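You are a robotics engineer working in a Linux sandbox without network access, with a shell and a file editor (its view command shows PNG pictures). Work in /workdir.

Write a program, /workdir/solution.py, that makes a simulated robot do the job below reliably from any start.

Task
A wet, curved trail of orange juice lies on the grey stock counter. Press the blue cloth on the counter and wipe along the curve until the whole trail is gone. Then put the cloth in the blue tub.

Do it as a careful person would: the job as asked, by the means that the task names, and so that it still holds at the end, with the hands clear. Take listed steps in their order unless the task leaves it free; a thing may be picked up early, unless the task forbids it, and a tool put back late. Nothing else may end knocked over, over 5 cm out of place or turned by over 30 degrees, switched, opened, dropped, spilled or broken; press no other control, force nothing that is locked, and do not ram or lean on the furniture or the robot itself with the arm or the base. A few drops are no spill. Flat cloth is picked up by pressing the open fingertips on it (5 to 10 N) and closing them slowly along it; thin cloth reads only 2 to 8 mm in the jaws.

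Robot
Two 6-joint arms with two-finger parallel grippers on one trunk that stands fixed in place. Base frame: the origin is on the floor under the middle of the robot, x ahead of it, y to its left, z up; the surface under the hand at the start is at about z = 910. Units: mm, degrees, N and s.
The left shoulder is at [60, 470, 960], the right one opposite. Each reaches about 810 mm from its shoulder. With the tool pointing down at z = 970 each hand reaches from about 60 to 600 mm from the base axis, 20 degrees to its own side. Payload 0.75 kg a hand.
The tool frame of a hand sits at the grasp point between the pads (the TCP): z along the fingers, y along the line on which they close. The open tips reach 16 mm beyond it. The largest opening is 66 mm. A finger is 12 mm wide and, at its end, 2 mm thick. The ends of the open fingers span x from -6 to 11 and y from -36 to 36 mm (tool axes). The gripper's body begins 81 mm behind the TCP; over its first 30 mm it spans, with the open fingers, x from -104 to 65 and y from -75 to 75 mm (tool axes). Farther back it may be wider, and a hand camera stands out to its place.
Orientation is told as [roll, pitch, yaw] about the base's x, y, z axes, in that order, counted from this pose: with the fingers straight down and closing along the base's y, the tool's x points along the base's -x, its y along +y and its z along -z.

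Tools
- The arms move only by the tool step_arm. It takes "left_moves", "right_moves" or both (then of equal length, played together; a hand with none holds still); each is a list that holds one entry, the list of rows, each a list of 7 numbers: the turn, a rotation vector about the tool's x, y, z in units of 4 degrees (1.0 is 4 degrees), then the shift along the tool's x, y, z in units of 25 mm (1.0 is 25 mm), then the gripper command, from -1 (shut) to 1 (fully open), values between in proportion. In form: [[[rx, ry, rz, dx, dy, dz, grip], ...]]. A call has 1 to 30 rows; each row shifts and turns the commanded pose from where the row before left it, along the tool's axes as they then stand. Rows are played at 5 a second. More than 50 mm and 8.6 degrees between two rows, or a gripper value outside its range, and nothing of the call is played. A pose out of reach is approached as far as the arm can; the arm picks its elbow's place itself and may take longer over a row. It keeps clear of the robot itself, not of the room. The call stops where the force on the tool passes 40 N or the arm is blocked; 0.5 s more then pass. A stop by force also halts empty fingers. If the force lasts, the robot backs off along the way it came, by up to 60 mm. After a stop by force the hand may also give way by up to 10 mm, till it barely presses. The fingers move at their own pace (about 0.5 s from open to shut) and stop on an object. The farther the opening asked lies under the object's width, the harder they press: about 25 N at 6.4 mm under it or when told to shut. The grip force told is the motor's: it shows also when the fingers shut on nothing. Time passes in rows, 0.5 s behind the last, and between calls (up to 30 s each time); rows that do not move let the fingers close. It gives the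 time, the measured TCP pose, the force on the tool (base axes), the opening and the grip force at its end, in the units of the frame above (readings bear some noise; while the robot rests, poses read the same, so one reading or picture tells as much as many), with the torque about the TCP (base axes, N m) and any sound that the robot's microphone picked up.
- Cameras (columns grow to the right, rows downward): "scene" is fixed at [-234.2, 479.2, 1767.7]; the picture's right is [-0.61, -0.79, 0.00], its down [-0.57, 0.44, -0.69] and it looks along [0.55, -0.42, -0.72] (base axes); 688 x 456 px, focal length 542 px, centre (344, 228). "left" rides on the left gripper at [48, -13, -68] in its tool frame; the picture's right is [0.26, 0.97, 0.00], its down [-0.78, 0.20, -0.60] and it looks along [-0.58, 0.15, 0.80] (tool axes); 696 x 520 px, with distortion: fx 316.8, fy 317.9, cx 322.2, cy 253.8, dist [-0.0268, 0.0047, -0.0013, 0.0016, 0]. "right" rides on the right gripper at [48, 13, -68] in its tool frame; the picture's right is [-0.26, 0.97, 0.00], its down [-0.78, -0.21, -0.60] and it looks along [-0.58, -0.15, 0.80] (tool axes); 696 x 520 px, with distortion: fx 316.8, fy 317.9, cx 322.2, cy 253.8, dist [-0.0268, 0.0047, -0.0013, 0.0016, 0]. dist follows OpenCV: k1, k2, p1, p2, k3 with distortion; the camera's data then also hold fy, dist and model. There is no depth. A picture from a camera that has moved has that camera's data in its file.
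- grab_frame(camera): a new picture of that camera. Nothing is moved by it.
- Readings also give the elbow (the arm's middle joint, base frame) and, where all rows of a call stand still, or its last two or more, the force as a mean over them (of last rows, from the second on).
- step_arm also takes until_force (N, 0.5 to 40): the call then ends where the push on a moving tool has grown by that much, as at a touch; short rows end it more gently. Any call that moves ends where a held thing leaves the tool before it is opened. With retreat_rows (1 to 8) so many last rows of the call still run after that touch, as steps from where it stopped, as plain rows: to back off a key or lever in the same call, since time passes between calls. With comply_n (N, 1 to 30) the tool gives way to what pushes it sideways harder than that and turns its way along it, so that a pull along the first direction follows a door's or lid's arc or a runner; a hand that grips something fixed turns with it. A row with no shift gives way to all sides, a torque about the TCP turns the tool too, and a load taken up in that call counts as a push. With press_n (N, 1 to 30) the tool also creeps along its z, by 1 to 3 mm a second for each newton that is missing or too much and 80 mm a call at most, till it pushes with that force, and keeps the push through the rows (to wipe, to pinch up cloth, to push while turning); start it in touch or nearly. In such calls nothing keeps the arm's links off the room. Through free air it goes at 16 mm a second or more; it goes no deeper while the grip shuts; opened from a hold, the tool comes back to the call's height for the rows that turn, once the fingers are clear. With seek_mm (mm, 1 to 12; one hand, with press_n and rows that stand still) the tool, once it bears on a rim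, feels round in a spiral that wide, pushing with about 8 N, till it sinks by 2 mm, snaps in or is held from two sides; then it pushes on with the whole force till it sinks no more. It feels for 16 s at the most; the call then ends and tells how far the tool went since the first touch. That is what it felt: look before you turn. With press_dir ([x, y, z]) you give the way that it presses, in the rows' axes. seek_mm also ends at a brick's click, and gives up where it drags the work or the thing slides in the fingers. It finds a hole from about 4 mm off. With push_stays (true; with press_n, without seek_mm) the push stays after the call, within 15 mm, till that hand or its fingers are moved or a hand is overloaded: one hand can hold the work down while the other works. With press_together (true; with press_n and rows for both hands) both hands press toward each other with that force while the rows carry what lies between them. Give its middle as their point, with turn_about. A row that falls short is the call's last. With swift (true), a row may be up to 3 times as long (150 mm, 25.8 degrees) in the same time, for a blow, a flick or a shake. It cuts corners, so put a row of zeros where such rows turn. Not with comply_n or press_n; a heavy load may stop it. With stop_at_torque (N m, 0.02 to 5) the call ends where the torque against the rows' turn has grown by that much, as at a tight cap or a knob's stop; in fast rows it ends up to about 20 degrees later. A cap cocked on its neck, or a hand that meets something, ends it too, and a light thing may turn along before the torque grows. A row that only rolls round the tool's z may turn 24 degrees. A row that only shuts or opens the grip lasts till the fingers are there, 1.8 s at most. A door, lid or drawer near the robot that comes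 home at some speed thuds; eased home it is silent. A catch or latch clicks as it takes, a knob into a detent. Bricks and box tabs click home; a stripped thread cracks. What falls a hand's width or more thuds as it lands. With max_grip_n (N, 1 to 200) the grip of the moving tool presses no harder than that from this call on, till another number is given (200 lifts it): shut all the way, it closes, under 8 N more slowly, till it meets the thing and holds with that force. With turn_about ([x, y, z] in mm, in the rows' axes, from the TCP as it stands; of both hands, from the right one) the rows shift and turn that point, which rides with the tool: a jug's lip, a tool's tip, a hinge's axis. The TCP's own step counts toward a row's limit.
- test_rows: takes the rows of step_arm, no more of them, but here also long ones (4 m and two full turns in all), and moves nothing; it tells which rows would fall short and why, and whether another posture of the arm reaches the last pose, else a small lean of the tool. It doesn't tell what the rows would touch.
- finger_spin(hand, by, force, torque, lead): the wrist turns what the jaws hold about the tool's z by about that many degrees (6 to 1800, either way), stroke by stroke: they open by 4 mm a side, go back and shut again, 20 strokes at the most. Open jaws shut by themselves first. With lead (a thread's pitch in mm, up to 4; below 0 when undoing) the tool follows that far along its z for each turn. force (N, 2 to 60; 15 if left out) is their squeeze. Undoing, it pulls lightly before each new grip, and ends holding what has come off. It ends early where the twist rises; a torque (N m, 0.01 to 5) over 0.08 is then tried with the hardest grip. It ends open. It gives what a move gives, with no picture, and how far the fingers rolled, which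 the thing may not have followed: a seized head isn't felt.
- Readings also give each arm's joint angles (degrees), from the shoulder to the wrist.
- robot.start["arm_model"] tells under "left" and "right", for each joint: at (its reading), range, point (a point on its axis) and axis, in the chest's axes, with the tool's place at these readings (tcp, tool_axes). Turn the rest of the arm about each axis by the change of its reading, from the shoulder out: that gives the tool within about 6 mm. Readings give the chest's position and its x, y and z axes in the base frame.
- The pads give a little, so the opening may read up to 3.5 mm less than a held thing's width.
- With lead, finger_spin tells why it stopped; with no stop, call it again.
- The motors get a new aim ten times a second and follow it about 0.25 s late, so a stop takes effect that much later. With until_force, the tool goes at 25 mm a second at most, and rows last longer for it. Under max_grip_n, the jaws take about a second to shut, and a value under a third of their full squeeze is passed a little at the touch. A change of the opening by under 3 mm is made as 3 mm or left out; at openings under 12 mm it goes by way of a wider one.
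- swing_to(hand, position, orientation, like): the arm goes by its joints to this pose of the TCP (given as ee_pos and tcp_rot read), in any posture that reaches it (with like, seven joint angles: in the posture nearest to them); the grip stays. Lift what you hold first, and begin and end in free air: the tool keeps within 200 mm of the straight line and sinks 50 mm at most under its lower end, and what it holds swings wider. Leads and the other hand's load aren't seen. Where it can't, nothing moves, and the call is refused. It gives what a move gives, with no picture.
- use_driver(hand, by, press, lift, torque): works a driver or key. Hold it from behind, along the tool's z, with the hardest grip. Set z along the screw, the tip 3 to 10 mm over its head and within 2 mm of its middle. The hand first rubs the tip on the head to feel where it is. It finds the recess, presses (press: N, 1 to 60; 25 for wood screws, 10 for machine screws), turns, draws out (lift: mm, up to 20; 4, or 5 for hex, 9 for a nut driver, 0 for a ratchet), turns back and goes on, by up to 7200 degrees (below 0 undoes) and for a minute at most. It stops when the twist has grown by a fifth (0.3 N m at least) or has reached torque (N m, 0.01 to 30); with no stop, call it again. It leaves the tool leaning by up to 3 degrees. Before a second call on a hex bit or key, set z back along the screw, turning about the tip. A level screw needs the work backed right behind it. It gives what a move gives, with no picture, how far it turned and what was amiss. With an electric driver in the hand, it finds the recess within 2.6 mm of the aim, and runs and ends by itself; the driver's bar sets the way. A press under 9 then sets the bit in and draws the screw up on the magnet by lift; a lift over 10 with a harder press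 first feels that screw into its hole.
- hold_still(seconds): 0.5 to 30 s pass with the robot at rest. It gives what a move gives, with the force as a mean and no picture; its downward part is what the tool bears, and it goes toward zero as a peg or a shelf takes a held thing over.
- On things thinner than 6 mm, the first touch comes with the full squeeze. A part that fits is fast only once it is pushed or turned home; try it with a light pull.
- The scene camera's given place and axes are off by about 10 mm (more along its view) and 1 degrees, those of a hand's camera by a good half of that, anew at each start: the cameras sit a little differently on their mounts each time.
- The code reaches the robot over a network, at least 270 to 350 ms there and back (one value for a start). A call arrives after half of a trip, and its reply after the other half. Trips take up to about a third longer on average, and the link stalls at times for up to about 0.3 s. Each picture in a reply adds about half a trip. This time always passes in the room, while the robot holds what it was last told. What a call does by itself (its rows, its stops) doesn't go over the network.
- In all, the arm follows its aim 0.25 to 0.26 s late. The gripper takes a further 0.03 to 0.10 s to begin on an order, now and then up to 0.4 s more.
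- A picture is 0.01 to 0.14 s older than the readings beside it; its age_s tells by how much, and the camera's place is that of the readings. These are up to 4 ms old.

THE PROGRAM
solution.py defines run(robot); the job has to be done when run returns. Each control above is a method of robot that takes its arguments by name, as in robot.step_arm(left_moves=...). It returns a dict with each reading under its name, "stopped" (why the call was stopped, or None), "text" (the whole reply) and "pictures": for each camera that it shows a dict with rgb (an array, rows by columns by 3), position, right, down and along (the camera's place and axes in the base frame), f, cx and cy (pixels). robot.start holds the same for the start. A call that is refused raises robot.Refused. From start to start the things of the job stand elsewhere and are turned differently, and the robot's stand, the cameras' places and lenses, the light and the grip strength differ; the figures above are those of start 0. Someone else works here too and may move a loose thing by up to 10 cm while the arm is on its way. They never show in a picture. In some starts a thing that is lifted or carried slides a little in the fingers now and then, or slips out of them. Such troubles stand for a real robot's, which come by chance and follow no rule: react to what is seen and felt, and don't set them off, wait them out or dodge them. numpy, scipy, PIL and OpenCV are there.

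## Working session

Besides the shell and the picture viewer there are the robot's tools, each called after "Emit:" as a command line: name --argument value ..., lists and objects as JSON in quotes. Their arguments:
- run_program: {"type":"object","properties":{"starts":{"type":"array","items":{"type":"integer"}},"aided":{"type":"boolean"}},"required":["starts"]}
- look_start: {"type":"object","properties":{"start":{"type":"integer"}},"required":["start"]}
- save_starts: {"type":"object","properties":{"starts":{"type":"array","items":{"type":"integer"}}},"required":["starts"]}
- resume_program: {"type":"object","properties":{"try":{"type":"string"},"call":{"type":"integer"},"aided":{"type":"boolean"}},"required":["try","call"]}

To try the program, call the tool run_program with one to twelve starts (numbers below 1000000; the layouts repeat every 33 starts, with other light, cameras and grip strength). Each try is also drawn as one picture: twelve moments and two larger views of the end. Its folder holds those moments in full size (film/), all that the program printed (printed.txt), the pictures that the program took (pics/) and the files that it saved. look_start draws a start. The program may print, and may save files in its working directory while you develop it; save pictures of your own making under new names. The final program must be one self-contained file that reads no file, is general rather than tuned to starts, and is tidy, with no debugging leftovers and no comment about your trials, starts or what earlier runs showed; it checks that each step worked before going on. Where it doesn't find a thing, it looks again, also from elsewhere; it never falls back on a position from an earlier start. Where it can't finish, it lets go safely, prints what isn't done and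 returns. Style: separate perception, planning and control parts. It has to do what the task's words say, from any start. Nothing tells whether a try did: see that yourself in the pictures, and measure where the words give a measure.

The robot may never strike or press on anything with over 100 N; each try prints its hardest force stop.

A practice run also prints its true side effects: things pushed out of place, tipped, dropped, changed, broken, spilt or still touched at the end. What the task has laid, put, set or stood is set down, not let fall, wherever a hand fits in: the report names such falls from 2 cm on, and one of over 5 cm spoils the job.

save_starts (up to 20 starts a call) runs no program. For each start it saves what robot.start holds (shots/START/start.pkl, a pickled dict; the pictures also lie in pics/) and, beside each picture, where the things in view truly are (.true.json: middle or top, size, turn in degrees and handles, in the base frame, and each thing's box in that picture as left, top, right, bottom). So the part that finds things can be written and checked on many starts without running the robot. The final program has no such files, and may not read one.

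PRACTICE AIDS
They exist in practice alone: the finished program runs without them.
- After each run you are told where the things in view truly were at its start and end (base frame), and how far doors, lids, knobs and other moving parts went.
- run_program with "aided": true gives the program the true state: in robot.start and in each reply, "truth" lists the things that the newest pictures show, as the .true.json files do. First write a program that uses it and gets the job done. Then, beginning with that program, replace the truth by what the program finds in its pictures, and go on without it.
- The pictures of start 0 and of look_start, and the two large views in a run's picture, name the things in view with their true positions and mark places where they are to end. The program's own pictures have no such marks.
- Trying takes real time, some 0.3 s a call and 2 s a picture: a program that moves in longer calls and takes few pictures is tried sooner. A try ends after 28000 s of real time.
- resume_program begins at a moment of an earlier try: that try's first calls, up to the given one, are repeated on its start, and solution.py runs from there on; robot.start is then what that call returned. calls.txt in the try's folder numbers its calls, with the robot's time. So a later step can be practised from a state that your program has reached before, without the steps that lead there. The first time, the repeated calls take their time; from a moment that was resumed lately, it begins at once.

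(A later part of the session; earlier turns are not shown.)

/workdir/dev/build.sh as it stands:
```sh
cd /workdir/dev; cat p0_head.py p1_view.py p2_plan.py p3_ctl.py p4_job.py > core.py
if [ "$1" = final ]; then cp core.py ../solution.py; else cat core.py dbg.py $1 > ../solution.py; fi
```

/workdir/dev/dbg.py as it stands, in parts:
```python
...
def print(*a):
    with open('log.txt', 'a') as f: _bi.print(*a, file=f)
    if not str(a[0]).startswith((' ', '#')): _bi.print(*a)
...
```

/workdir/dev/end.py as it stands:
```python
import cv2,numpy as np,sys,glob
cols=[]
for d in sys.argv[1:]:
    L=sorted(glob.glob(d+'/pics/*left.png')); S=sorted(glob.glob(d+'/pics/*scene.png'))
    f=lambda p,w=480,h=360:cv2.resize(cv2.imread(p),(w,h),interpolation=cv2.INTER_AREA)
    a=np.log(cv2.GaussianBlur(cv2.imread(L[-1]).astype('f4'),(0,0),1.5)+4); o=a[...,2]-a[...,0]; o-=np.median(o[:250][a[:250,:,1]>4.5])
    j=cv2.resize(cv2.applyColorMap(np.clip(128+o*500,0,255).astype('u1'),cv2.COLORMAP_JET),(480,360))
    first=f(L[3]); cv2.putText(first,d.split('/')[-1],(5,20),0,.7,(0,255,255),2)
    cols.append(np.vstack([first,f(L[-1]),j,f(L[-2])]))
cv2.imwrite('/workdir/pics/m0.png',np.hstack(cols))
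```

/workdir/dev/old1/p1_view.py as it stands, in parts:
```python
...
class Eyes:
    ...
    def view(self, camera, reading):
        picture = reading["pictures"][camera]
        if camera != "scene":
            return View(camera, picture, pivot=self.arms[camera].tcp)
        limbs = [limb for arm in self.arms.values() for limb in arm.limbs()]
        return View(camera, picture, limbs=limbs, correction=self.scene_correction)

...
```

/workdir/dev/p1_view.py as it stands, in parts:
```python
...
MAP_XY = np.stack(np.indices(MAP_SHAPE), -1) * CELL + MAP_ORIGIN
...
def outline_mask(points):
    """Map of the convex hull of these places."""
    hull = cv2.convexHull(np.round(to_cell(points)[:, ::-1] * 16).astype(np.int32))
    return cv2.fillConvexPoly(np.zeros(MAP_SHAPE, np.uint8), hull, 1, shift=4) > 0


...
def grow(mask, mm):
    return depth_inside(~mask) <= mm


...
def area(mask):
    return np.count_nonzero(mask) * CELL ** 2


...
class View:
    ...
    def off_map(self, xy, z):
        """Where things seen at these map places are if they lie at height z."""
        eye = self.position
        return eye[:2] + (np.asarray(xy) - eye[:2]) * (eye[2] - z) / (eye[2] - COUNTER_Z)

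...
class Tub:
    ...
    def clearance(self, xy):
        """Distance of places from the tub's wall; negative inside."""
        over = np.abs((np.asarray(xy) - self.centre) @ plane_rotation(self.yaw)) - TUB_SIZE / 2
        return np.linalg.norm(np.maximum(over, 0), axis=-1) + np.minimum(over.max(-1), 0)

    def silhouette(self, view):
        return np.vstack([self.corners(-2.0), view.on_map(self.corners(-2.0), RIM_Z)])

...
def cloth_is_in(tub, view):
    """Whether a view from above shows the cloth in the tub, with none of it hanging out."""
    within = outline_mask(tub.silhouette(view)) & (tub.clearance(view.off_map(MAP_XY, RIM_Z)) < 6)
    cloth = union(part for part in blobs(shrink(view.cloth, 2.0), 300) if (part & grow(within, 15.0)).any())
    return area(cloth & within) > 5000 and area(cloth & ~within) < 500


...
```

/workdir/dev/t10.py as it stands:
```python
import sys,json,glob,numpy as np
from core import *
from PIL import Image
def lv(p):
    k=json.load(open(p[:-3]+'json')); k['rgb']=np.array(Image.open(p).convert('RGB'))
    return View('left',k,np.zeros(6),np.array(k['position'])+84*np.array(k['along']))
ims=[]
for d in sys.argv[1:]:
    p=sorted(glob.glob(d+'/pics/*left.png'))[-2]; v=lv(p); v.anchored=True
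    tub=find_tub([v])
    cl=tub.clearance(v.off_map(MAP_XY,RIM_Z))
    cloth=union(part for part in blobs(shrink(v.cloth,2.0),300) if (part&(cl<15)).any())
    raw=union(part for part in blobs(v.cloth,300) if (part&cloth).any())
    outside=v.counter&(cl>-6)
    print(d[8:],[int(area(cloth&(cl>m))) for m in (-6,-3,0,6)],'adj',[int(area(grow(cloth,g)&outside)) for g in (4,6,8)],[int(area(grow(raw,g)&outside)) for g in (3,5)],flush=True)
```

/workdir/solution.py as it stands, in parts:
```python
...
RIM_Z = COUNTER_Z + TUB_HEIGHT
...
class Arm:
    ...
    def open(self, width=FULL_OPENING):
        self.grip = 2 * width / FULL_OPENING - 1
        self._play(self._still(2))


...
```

```bash
cd /workdir/dev; python3 - <<'E'
def sub(f,a,b):
    s=open(f).read(); assert s.count(a)==1,(f,a); open(f,'w').write(s.replace(a,b))
sub('p1_view.py','''with none of it hanging out."""
    within = outline_mask(tub.silhouette(view)) & (tub.clearance(view.off_map(MAP_XY, RIM_Z)) < 6)
''','''with none of it hanging out or lying on the rim."""
    from_rim = tub.clearance(view.off_map(MAP_XY, RIM_Z))
    within = outline_mask(tub.silhouette(view)) & (from_rim < 6)
''')
sub('p1_view.py','''    return area(cloth & within) > 5000 and area(cloth & ~within) < 500
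''','''    counter_beside = grow(cloth, 8.0) & view.counter & (from_rim > -6)
    return area(cloth & within) > 5000 and area(cloth & ~within) < 500 and area(counter_beside) < 60
''')
s=open('t10.py').read()
s=s[:s.index("    cl=tub")]+"    print(d[8:],cloth_is_in(tub,v))\n"
open('t11.py','w').write(s)
E
sh build.sh final; python3 t11.py ../runs/01[0-6]_* | awk '{c[$2]++; if($2!="True")print} END{for(k in c)print k,c[k]}'; diff good_016.py ../solution.py; awk 'length>120' ../solution.py; md5sum ../solution.py
```

```text
016_start71 False
True 53
False 1
427,428c427,429
<     """Whether a view from above shows the cloth in the tub, with none of it hanging out."""
<     within = outline_mask(tub.silhouette(view)) & (tub.clearance(view.off_map(MAP_XY, RIM_Z)) < 6)
---
>     """Whether a view from above shows the cloth in the tub, with none of it hanging out or lying on the rim."""
>     from_rim = tub.clearance(view.off_map(MAP_XY, RIM_Z))
>     within = outline_mask(tub.silhouette(view)) & (from_rim < 6)
430c431,432
<     return area(cloth & within) > 5000 and area(cloth & ~within) < 500
---
>     counter_beside = grow(cloth, 8.0) & view.counter & (from_rim > -6)
>     return area(cloth & within) > 5000 and area(cloth & ~within) < 500 and area(counter_beside) < 60
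cfd2fd7b04eddbb4b86b1c5856711182  ../solution.py
```

Emit:
run_program --starts '[104,137,170,93,113,84,98,72,250,1001,52417,803311]'

```text
start 104: the program ran to its end; ended at 100 s after 50 calls; force stops 0; side effects: none; picture: runs/017_start104/film.png
truly, at the start (base frame, mm): microfibre cloth middle [401.0, -121.0, 913.0], its own corners [[248.0, 20.0, 913.0], [260.0, -264.0, 913.0], [546.0, -257.0, 913.0], [534.0, 27.0, 915.0]], 100% lying open; returns tub middle [410.0, 321.0, 945.0], turned -77.0 degrees; lid middle [680.0, -400.0, 1149.0], turned -100.0 degrees; cleaner bottle middle [680.0, -400.0, 1034.0], turned -100.0 degrees
truly, at the end (base frame, mm): microfibre cloth middle [408.0, 321.0, 938.0], its own corners [[330.0, 341.0, 918.0], [406.0, 283.0, 921.0], [471.0, 247.0, 918.0], [404.0, 361.0, 917.0]], 21% lying open; returns tub middle [410.0, 321.0, 945.0], turned -77.0 degrees; lid middle [680.0, -400.0, 1149.0], turned -100.0 degrees; cleaner bottle middle [680.0, -400.0, 1034.0], turned -100.0 degrees; ink pad middle [670.0, 80.0, 918.0], turned -90.0 degrees
truly, parts that move: top stock counter drawer slides from 0 (shut) to 475 (open) mm: 0 at the start, 0 to 0 on the way, 0 at the end; stapler arm turns from 0 (shut) to 9 (open) degrees: -0 at the start, -0 to -0 on the way, -0 at the end
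Done: the trail is gone and the cloth is in the tub.

start 137: the program ran to its end; ended at 97 s after 51 calls; force stops 0; side effects: none; picture: runs/017_start137/film.png
truly, at the start (base frame, mm): microfibre cloth middle [401.0, -121.0, 913.0], its own corners [[248.0, 20.0, 913.0], [260.0, -264.0, 913.0], [546.0, -257.0, 913.0], [534.0, 27.0, 915.0]], 100% lying open; returns tub middle [410.0, 321.0, 945.0], turned -77.0 degrees; measuring jug middle [640.0, -180.0, 982.0], turned 110.0 degrees; ink pad middle [670.0, 80.0, 918.0], turned -90.0 degrees
truly, at the end (base frame, mm): microfibre cloth middle [407.0, 302.0, 940.0], its own corners [[354.0, 324.0, 917.0], [417.0, 287.0, 917.0], [455.0, 280.0, 917.0], [384.0, 296.0, 916.0]], 20% lying open; returns tub middle [410.0, 321.0, 945.0], turned -77.0 degrees; lid middle [680.0, -400.0, 1149.0], turned -100.0 degrees; cleaner bottle middle [680.0, -400.0, 1034.0], turned -100.0 degrees; ink pad middle [670.0, 80.0, 918.0], turned -90.0 degrees
truly, parts that move: stapler arm turns from 0 (shut) to 9 (open) degrees: -0 at the start, -0 to -0 on the way, -0 at the end; left stock counter cupboard door turns from 0 (shut) to 94 (open) degrees: 0 at the start, 0 to 0 on the way, 0 at the end; light switch rocker turns from -7 (shut) to 7 (open) degrees: 7 at the start, 7 to 7 on the way, 7 at the end
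Done: the trail is gone and the cloth is in the tub.

start 170: the program ran to its end; ended at 119 s after 51 calls; force stops 0; side effects: none; picture: runs/017_start170/film.png
truly, at the start (base frame, mm): microfibre cloth middle [401.0, -121.0, 913.0], its own corners [[248.0, 20.0, 913.0], [260.0, -264.0, 913.0], [546.0, -257.0, 913.0], [534.0, 27.0, 915.0]], 100% lying open; returns tub middle [410.0, 321.0, 945.0], turned -77.0 degrees; measuring jug middle [640.0, -180.0, 982.0], turned 110.0 degrees
truly, at the end (base frame, mm): microfibre cloth middle [415.0, 316.0, 940.0], its own corners [[358.0, 349.0, 917.0], [396.0, 275.0, 921.0], [465.0, 263.0, 917.0], [413.0, 340.0, 916.0]], 23% lying open; returns tub middle [410.0, 321.0, 945.0], turned -77.0 degrees; lid middle [680.0, -400.0, 1149.0], turned -100.0 degrees; cleaner bottle middle [680.0, -400.0, 1034.0], turned -100.0 degrees; ink pad middle [670.0, 80.0, 918.0], turned -90.0 degrees
truly, parts that move: top stock counter drawer slides from 0 (shut) to 475 (open) mm: 0 at the start, 0 to 0 on the way, 0 at the end; stapler arm turns from 0 (shut) to 9 (open) degrees: -0 at the start, -0 to -0 on the way, -0 at the end; left stock counter cupboard door turns from 0 (shut) to 94 (open) degrees: 0 at the start, 0 to 0 on the way, 0 at the end; light switch rocker turns from -7 (shut) to 7 (open) degrees: 7 at the start, 7 to 7 on the way, 7 at the end
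Done: the trail is gone and the cloth is in the tub.

start 93: the program ran to its end; ended at 108 s after 51 calls; force stops 0; side effects: none; picture: runs/017_start93/film.png
truly, at the start (base frame, mm): microfibre cloth middle [501.0, -121.0, 913.0], its own corners [[348.0, 20.0, 913.0], [360.0, -264.0, 913.0], [646.0, -257.0, 913.0], [634.0, 27.0, 915.0]], 100% lying open; returns tub middle [542.0, 302.0, 945.0], turned 3.0 degrees
truly, at the end (base frame, mm): microfibre cloth middle [541.0, 305.0, 939.0], its own corners [[477.0, 329.0, 917.0], [543.0, 255.0, 917.0], [536.0, 230.0, 919.0], [576.0, 346.0, 917.0]], 23% lying open; returns tub middle [542.0, 302.0, 945.0], turned 3.0 degrees
truly, parts that move: top stock counter drawer slides from 0 (shut) to 475 (open) mm: 0 at the start, 0 to 0 on the way, 0 at the end; left stock counter cupboard door turns from 0 (shut) to 94 (open) degrees: 0 at the start, 0 to 0 on the way, 0 at the end; second stock counter drawer slides from 0 (shut) to 475 (open) mm: 0 at the start, 0 to 0 on the way, 0 at the end; stapler arm turns from 0 (shut) to 9 (open) degrees: -0 at the start, -0 to -0 on the way, -0 at the end
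Done: the trail is gone and the cloth is in the tub.

start 113: the program ran to its end; ended at 108 s after 51 calls; force stops 0; side effects: none; picture: runs/017_start113/film.png
truly, at the start (base frame, mm): microfibre cloth middle [401.0, -121.0, 913.0], its own corners [[248.0, 20.0, 913.0], [260.0, -264.0, 913.0], [546.0, -257.0, 913.0], [534.0, 27.0, 915.0]], 100% lying open; returns tub middle [467.0, 351.0, 945.0], turned -77.0 degrees; lid middle [680.0, -400.0, 1149.0], turned -100.0 degrees; cleaner bottle middle [680.0, -400.0, 1034.0], turned -100.0 degrees
truly, at the end (base frame, mm): microfibre cloth middle [460.0, 344.0, 939.0], its own corners [[387.0, 349.0, 917.0], [463.0, 337.0, 917.0], [455.0, 289.0, 917.0], [439.0, 410.0, 917.0]], 25% lying open; returns tub middle [467.0, 351.0, 945.0], turned -77.0 degrees; lid middle [680.0, -400.0, 1149.0], turned -100.0 degrees; cleaner bottle middle [680.0, -400.0, 1034.0], turned -100.0 degrees; ink pad middle [670.0, 80.0, 918.0], turned -90.0 degrees
truly, parts that move: stapler arm turns from 0 (shut) to 9 (open) degrees: -0 at the start, -0 to -0 on the way, -0 at the end; top stock counter drawer slides from 0 (shut) to 475 (open) mm: 0 at the start, 0 to 0 on the way, 0 at the end; light switch rocker turns from -7 (shut) to 7 (open) degrees: 7 at the start, 7 to 7 on the way, 7 at the end
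Done: the trail is gone and the cloth is in the tub.

start 84: the program ran to its end; ended at 120 s after 56 calls; force stops 0; side effects: none; picture: runs/017_start84/film.png
truly, at the start (base frame, mm): microfibre cloth middle [451.0, -271.0, 913.0], its own corners [[298.0, -130.0, 913.0], [309.0, -414.0, 913.0], [596.0, -407.0, 913.0], [584.0, -123.0, 915.0]], 100% lying open; returns tub middle [525.0, 396.0, 945.0], turned -138.0 degrees
truly, at the end (base frame, mm): microfibre cloth middle [521.0, 396.0, 940.0], its own corners [[483.0, 366.0, 917.0], [523.0, 366.0, 916.0], [566.0, 474.0, 917.0], [552.0, 449.0, 917.0]], 21% lying open; returns tub middle [525.0, 396.0, 945.0], turned -138.0 degrees
truly, parts that move: stapler arm turns from 0 (shut) to 9 (open) degrees: -0 at the start, -0 to -0 on the way, -0 at the end; top stock counter drawer slides from 0 (shut) to 475 (open) mm: 0 at the start, 0 to 0 on the way, 0 at the end; left stock counter cupboard door turns from 0 (shut) to 94 (open) degrees: 0 at the start, 0 to 0 on the way, 0 at the end; second stock counter drawer slides from 0 (shut) to 475 (open) mm: 0 at the start, 0 to 0 on the way, 0 at the end; light switch rocker turns from -7 (shut) to 7 (open) degrees: 7 at the start, 7 to 7 on the way, 7 at the end
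Done: the trail is gone and the cloth is in the tub.

start 98: the program ran to its end; ended at 110 s after 51 calls; force stops 0; side effects: none; picture: runs/017_start98/film.png
truly, at the start (base frame, mm): microfibre cloth middle [501.0, -121.0, 913.0], its own corners [[348.0, 20.0, 913.0], [360.0, -264.0, 913.0], [646.0, -257.0, 913.0], [634.0, 27.0, 915.0]], 100% lying open; returns tub middle [412.0, 420.0, 945.0], turned 109.0 degrees
truly, at the end (base frame, mm): microfibre cloth middle [393.0, 419.0, 943.0], its own corners [[372.0, 416.0, 916.0], [347.0, 366.0, 918.0], [451.0, 335.0, 918.0], [396.0, 423.0, 917.0]], 21% lying open; returns tub middle [412.0, 420.0, 945.0], turned 109.0 degrees
truly, parts that move: top stock counter drawer slides from 0 (shut) to 475 (open) mm: 0 at the start, 0 to 0 on the way, 0 at the end; left stock counter cupboard door turns from 0 (shut) to 94 (open) degrees: 0 at the start, 0 to 0 on the way, 0 at the end; second stock counter drawer slides from 0 (shut) to 475 (open) mm: 0 at the start, 0 to 0 on the way, 0 at the end; stapler arm turns from 0 (shut) to 9 (open) degrees: -0 at the start, -0 to -0 on the way, -0 at the end
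Done: the trail is gone and the cloth is in the tub.

start 72: the program ran to its end; ended at 117 s after 51 calls; force stops 0; side effects: none; picture: runs/017_start72/film.png
truly, at the start (base frame, mm): microfibre cloth middle [401.0, -121.0, 913.0], its own corners [[248.0, 20.0, 913.0], [260.0, -264.0, 913.0], [546.0, -257.0, 913.0], [534.0, 27.0, 915.0]], 100% lying open; returns tub middle [429.0, 370.0, 945.0], turned -121.0 degrees; measuring jug middle [640.0, -180.0, 982.0], turned 110.0 degrees
truly, at the end (base frame, mm): microfibre cloth middle [422.0, 375.0, 941.0], its own corners [[343.0, 379.0, 919.0], [440.0, 352.0, 917.0], [491.0, 441.0, 917.0], [437.0, 427.0, 921.0]], 21% lying open; returns tub middle [429.0, 370.0, 945.0], turned -121.0 degrees; lid middle [680.0, -400.0, 1149.0], turned -100.0 degrees; cleaner bottle middle [680.0, -400.0, 1034.0], turned -100.0 degrees
truly, parts that move: top stock counter drawer slides from 0 (shut) to 475 (open) mm: 0 at the start, 0 to 0 on the way, 0 at the end; stapler arm turns from 0 (shut) to 9 (open) degrees: -0 at the start, -0 to -0 on the way, -0 at the end; left stock counter cupboard door turns from 0 (shut) to 94 (open) degrees: 0 at the start, 0 to 0 on the way, 0 at the end; second stock counter drawer slides from 0 (shut) to 475 (open) mm: 0 at the start, 0 to 0 on the way, 0 at the end; light switch rocker turns from -7 (shut) to 7 (open) degrees: 7 at the start, 7 to 7 on the way, 7 at the end
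Done: the trail is gone and the cloth is in the tub.

start 250: the program ran to its end; ended at 113 s after 50 calls; force stops 0; side effects: none; picture: runs/017_start250/film.png
truly, at the start (base frame, mm): microfibre cloth middle [401.0, -121.0, 913.0], its own corners [[248.0, 20.0, 913.0], [260.0, -264.0, 913.0], [546.0, -257.0, 913.0], [534.0, 27.0, 915.0]], 100% lying open; returns tub middle [338.0, 485.0, 945.0], turned 10.0 degrees; lid middle [680.0, -400.0, 1149.0], turned -100.0 degrees; cleaner bottle middle [680.0, -400.0, 1034.0], turned -100.0 degrees
truly, at the end (base frame, mm): microfibre cloth middle [340.0, 471.0, 941.0], its own corners [[260.0, 487.0, 918.0], [356.0, 468.0, 917.0], [389.0, 444.0, 918.0], [347.0, 498.0, 920.0]], 22% lying open; returns tub middle [338.0, 485.0, 945.0], turned 10.0 degrees; lid middle [680.0, -400.0, 1149.0], turned -100.0 degrees; cleaner bottle middle [680.0, -400.0, 1034.0], turned -100.0 degrees; ink pad middle [670.0, 80.0, 918.0], turned -90.0 degrees
truly, parts that move: top stock counter drawer slides from 0 (shut) to 475 (open) mm: 0 at the start, 0 to 0 on the way, 0 at the end; stapler arm turns from 0 (shut) to 9 (open) degrees: -0 at the start, -0 to -0 on the way, -0 at the end; left stock counter cupboard door turns from 0 (shut) to 94 (open) degrees: 0 at the start, 0 to 0 on the way, 0 at the end; second stock counter drawer slides from 0 (shut) to 475 (open) mm: 0 at the start, 0 to 0 on the way, 0 at the end
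Done: the trail is gone and the cloth is in the tub.

start 1001: the program ran to its end; ended at 118 s after 52 calls; force stops 0; side effects: none; picture: runs/017_start1001/film.png
truly, at the start (base frame, mm): microfibre cloth middle [451.0, -121.0, 913.0], its own corners [[298.0, 20.0, 913.0], [310.0, -264.0, 913.0], [596.0, -257.0, 913.0], [584.0, 27.0, 915.0]], 100% lying open; returns tub middle [554.0, 399.0, 945.0], turned -89.0 degrees
truly, at the end (base frame, mm): microfibre cloth middle [551.0, 402.0, 939.0], its own corners [[475.0, 422.0, 917.0], [549.0, 381.0, 919.0], [623.0, 331.0, 918.0], [544.0, 424.0, 916.0]], 22% lying open; returns tub middle [554.0, 399.0, 945.0], turned -89.0 degrees; lid middle [730.0, -400.0, 1149.0], turned -100.0 degrees
truly, parts that move: stapler arm turns from 0 (shut) to 9 (open) degrees: -0 at the start, -0 to -0 on the way, -0 at the end; top stock counter drawer slides from 0 (shut) to 475 (open) mm: 0 at the start, 0 to 0 on the way, 0 at the end; light switch rocker turns from -7 (shut) to 7 (open) degrees: 7 at the start, 7 to 7 on the way, 7 at the end; left stock counter cupboard door turns from 0 (shut) to 94 (open) degrees: 0 at the start, 0 to 0 on the way, 0 at the end; second stock counter drawer slides from 0 (shut) to 475 (open) mm: 0 at the start, 0 to 0 on the way, 0 at the end
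Done: the trail is gone and the cloth is in the tub.

start 52417: the program ran to its end; ended at 107 s after 50 calls; force stops 0; side effects: none; picture: runs/017_start52417/film.png
truly, at the start (base frame, mm): microfibre cloth middle [401.0, -121.0, 913.0], its own corners [[248.0, 20.0, 913.0], [260.0, -264.0, 913.0], [546.0, -257.0, 913.0], [534.0, 27.0, 915.0]], 100% lying open; returns tub middle [421.0, 444.0, 945.0], turned -70.0 degrees; lid middle [680.0, -400.0, 1149.0], turned -100.0 degrees; cleaner bottle middle [680.0, -400.0, 1034.0], turned -100.0 degrees
truly, at the end (base frame, mm): microfibre cloth middle [418.0, 440.0, 938.0], its own corners [[374.0, 511.0, 922.0], [415.0, 427.0, 917.0], [428.0, 394.0, 917.0], [411.0, 450.0, 916.0]], 24% lying open; returns tub middle [421.0, 444.0, 945.0], turned -70.0 degrees; lid middle [680.0, -400.0, 1149.0], turned -100.0 degrees; cleaner bottle middle [680.0, -400.0, 1034.0], turned -100.0 degrees; ink pad middle [670.0, 80.0, 918.0], turned -90.0 degrees
truly, parts that move: stapler arm turns from 0 (shut) to 9 (open) degrees: -0 at the start, -0 to -0 on the way, -0 at the end; light switch rocker turns from -7 (shut) to 7 (open) degrees: 7 at the start, 7 to 7 on the way, 7 at the end
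Done: the trail is gone and the cloth is in the tub.

start 803311: the program ran to its end; ended at 112 s after 50 calls; force stops 0; side effects: none; picture: runs/017_start803311/film.png
truly, at the start (base frame, mm): microfibre cloth middle [401.0, -171.0, 913.0], its own corners [[248.0, -30.0, 913.0], [260.0, -314.0, 913.0], [546.0, -307.0, 913.0], [534.0, -23.0, 915.0]], 100% lying open; returns tub middle [497.0, 504.0, 945.0], turned -110.0 degrees; lid middle [680.0, -450.0, 1149.0], turned -100.0 degrees; cleaner bottle middle [680.0, -450.0, 1034.0], turned -100.0 degrees; tape dispenser middle [670.0, 250.0, 946.0], turned -96.0 degrees
truly, at the end (base frame, mm): microfibre cloth middle [482.0, 509.0, 940.0], its own corners [[435.0, 523.0, 917.0], [512.0, 480.0, 919.0], [566.0, 469.0, 917.0], [463.0, 541.0, 917.0]], 20% lying open; returns tub middle [497.0, 504.0, 945.0], turned -110.0 degrees; lid middle [680.0, -450.0, 1149.0], turned -100.0 degrees; cleaner bottle middle [680.0, -450.0, 1034.0], turned -100.0 degrees
truly, parts that move: stapler arm turns from 0 (shut) to 9 (open) degrees: -0 at the start, -0 to -0 on the way, -0 at the end; top stock counter drawer slides from 0 (shut) to 475 (open) mm: 0 at the start, 0 to 0 on the way, 0 at the end; light switch rocker turns from -7 (shut) to 7 (open) degrees: 7 at the start, 7 to 7 on the way, 7 at the end; left stock counter cupboard door turns from 0 (shut) to 94 (open) degrees: 0 at the start, 0 to 0 on the way, 0 at the end
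Done: the trail is gone and the cloth is in the tub.
```

```bash
cd /workdir; for g in "104 137 170 93 a" "113 84 98 72 b" "250 1001 52417 803311 c"; do set -- $g; python3 dev/end.py runs/017_start$1 runs/017_start$2 runs/017_start$3 runs/017_start$4; cp pics/m0.png pics/r17$5.png; done; python3 - <<'E'
import cv2,numpy as np,glob
a=[cv2.imread(f'pics/r17{k}.png') for k in 'bc']
cv2.imwrite('pics/r17bc.png',cv2.resize(np.hstack(a),None,fx=.52,fy=.52,interpolation=cv2.INTER_AREA))
cols=[]
for s in (104,137,170,93):
    L=sorted(glob.glob(f'runs/017_start{s}/pics/*left.png'))
    big=[cv2.resize(cv2.imread(p)[80:220,300:460],None,fx=3,fy=3,interpolation=cv2.INTER_CUBIC) for p in (L[3],L[-1])]
    cols.append(np.vstack(big+[cv2.resize(cv2.imread(L[-2]),(480,360))]))
cv2.imwrite('pics/r17z.png',np.hstack(cols))
E
cmp solution.py runs/017_start104/solution.py && echo same
```

```text
same
```

View /workdir/pics/r17z.png

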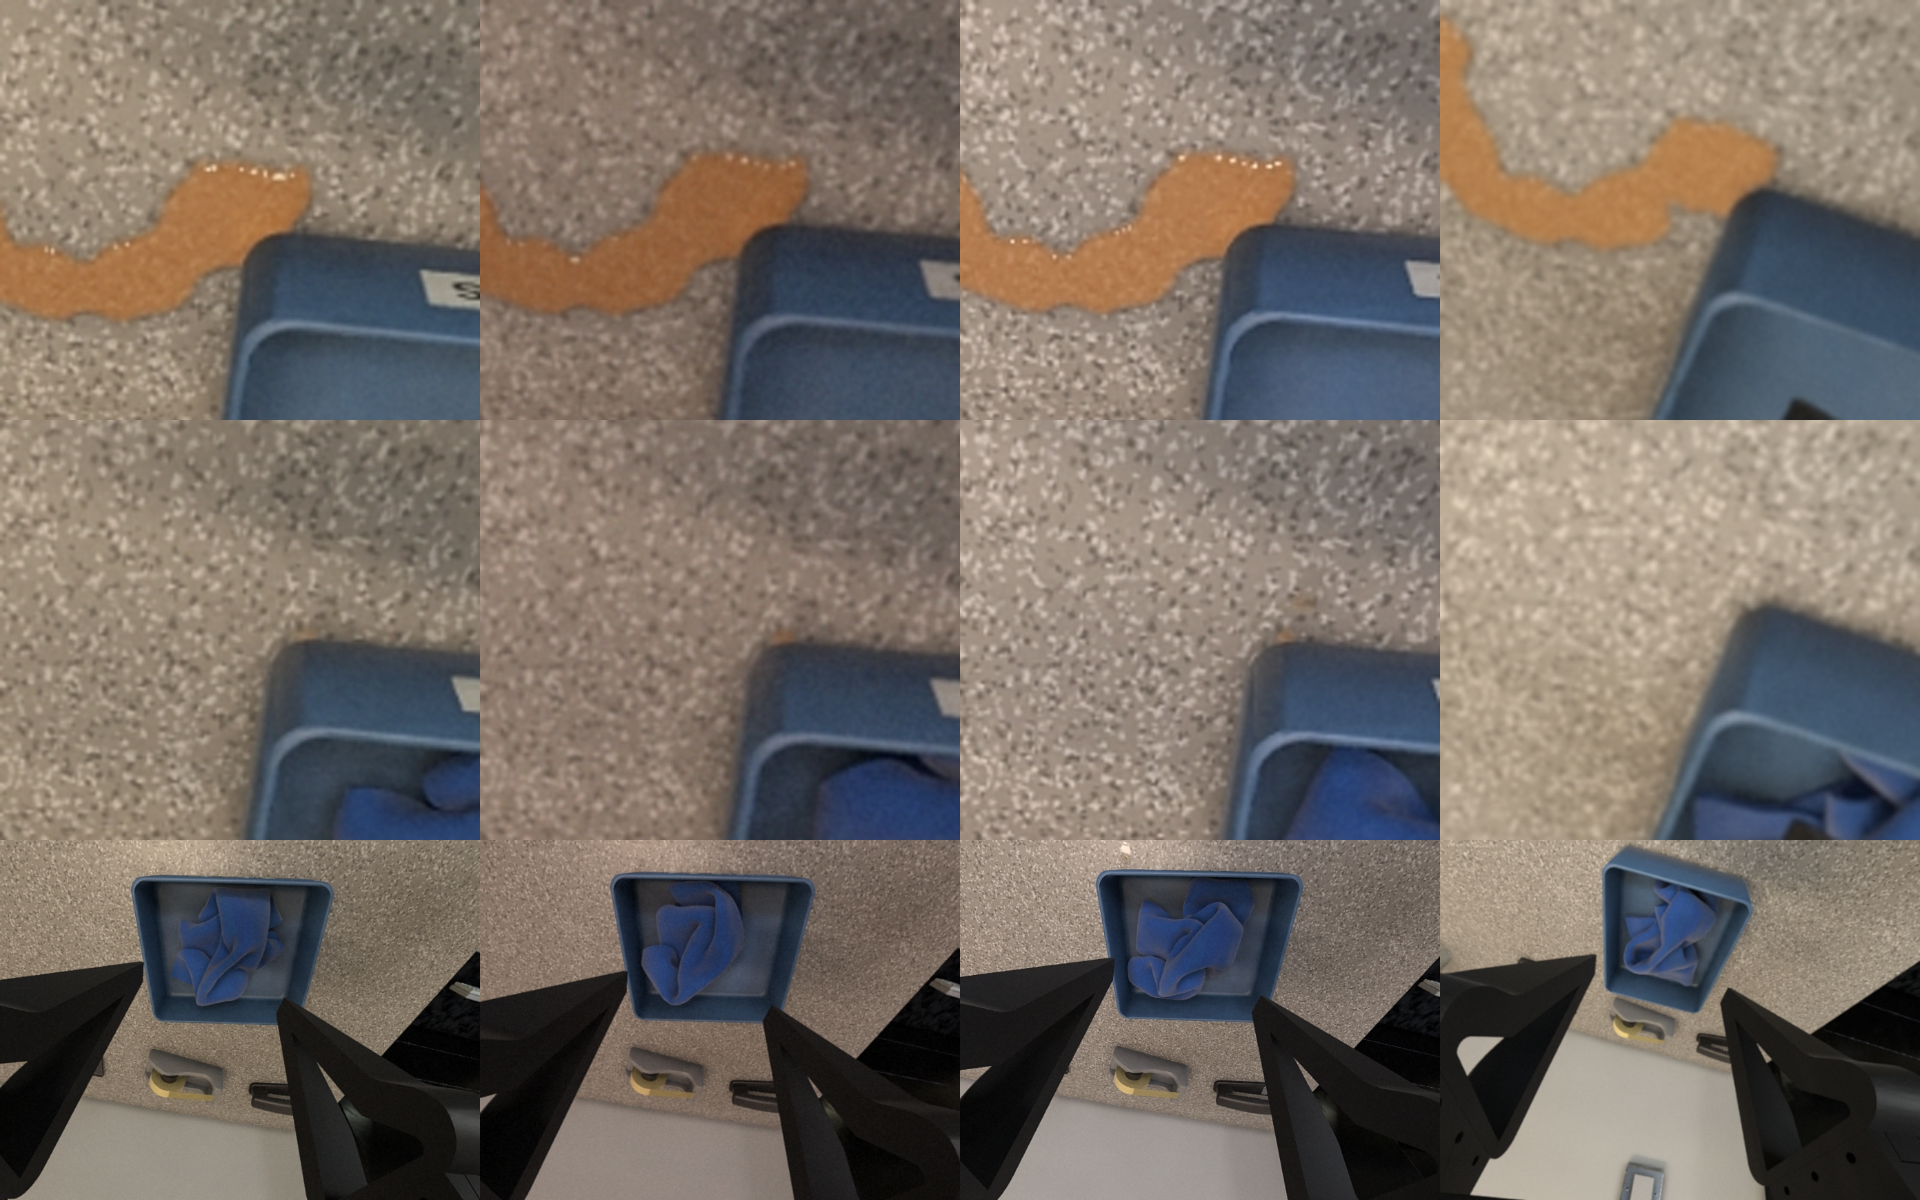

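View /workdir/pics/r17bc.png

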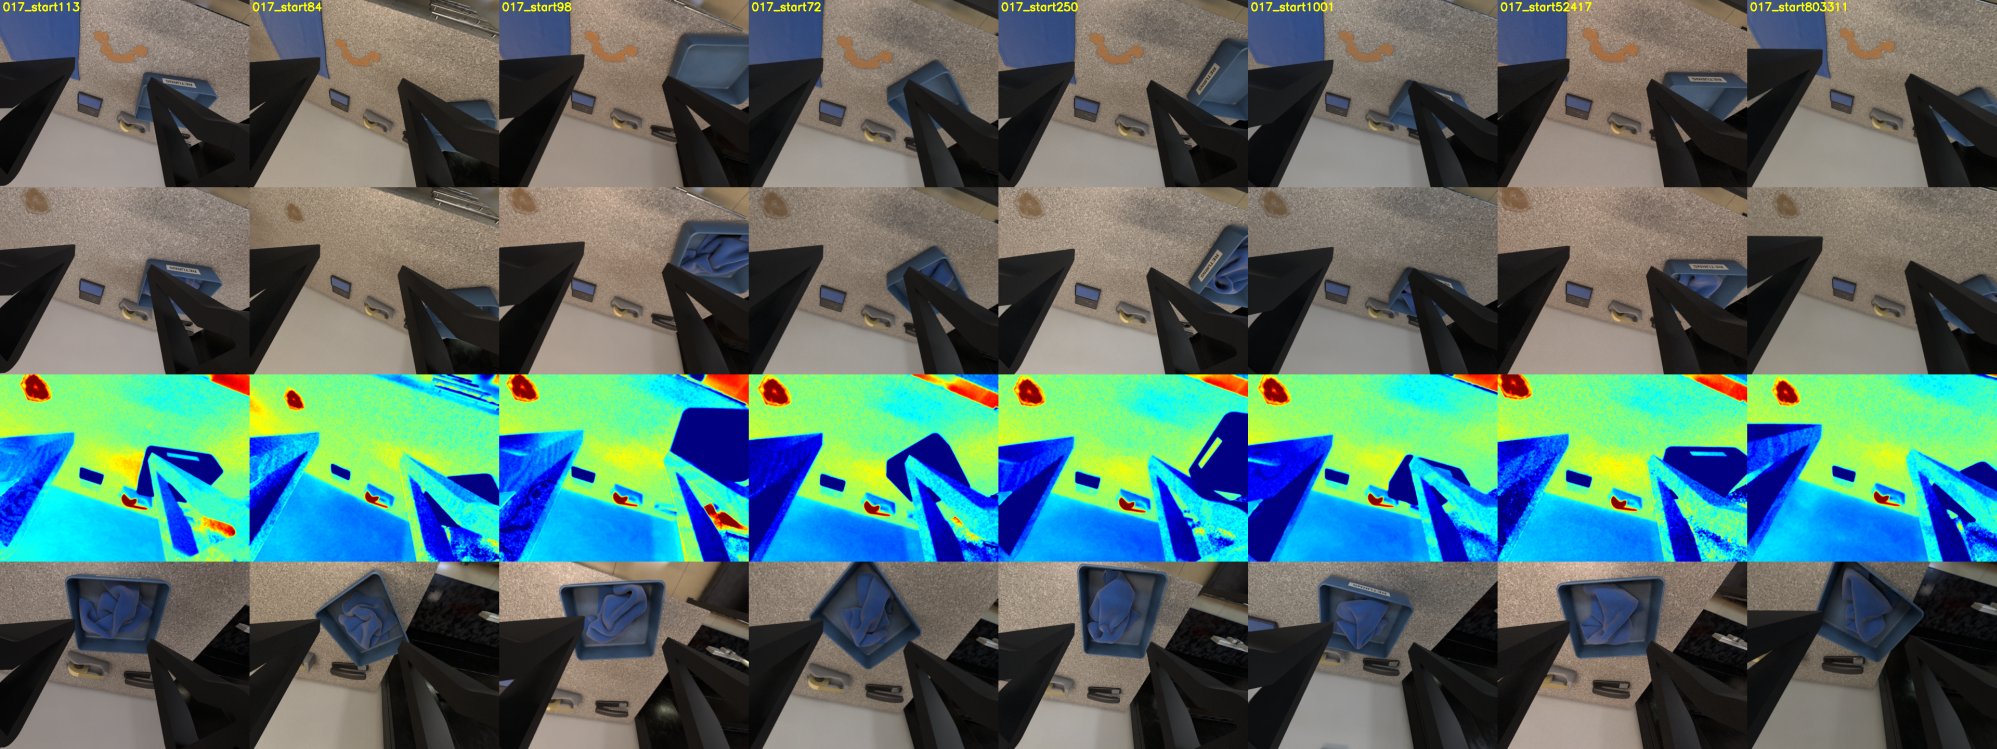

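```bash
cd /workdir && md5sum solution.py runs/017_*/solution.py 2>/dev/null | sort | uniq -c -w32 && python3 -m py_compile solution.py && wc -l solution.py && grep -nE "open\(|pickle|truth|imwrite|np\.save|np\.load" solution.py; ls runs | tail -15
```

```text
     13 cfd2fd7b04eddbb4b86b1c5856711182  runs/017_start1001/solution.py
1055 solution.py
776:    def open(self, width=FULL_OPENING):
857:        arm.open(RELEASE_OPENING)
862:        arm.open()
016_start71
016_start77
016_start80
017_start1001
017_start104
017_start113
017_start137
017_start170
017_start250
017_start52417
017_start72
017_start803311
017_start84
017_start93
017_start98
```

```bash
cd /workdir && for f in $(find runs -path '*017*' -name printed.txt | sort); do echo "== $f"; tail -n 3 "$f"; done
```

```text
== runs/017_start1001/printed.txt
Done: the trail is gone and the cloth is in the tub.
== runs/017_start104/printed.txt
Done: the trail is gone and the cloth is in the tub.
== runs/017_start113/printed.txt
Done: the trail is gone and the cloth is in the tub.
== runs/017_start137/printed.txt
Done: the trail is gone and the cloth is in the tub.
== runs/017_start170/printed.txt
Done: the trail is gone and the cloth is in the tub.
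== runs/017_start250/printed.txt
Done: the trail is gone and the cloth is in the tub.
== runs/017_start52417/printed.txt
Done: the trail is gone and the cloth is in the tub.
== runs/017_start72/printed.txt
Done: the trail is gone and the cloth is in the tub.
== runs/017_start803311/printed.txt
Done: the trail is gone and the cloth is in the tub.
== runs/017_start84/printed.txt
Done: the trail is gone and the cloth is in the tub.
== runs/017_start93/printed.txt
Done: the trail is gone and the cloth is in the tub.
== runs/017_start98/printed.txt
Done: the trail is gone and the cloth is in the tub.
```

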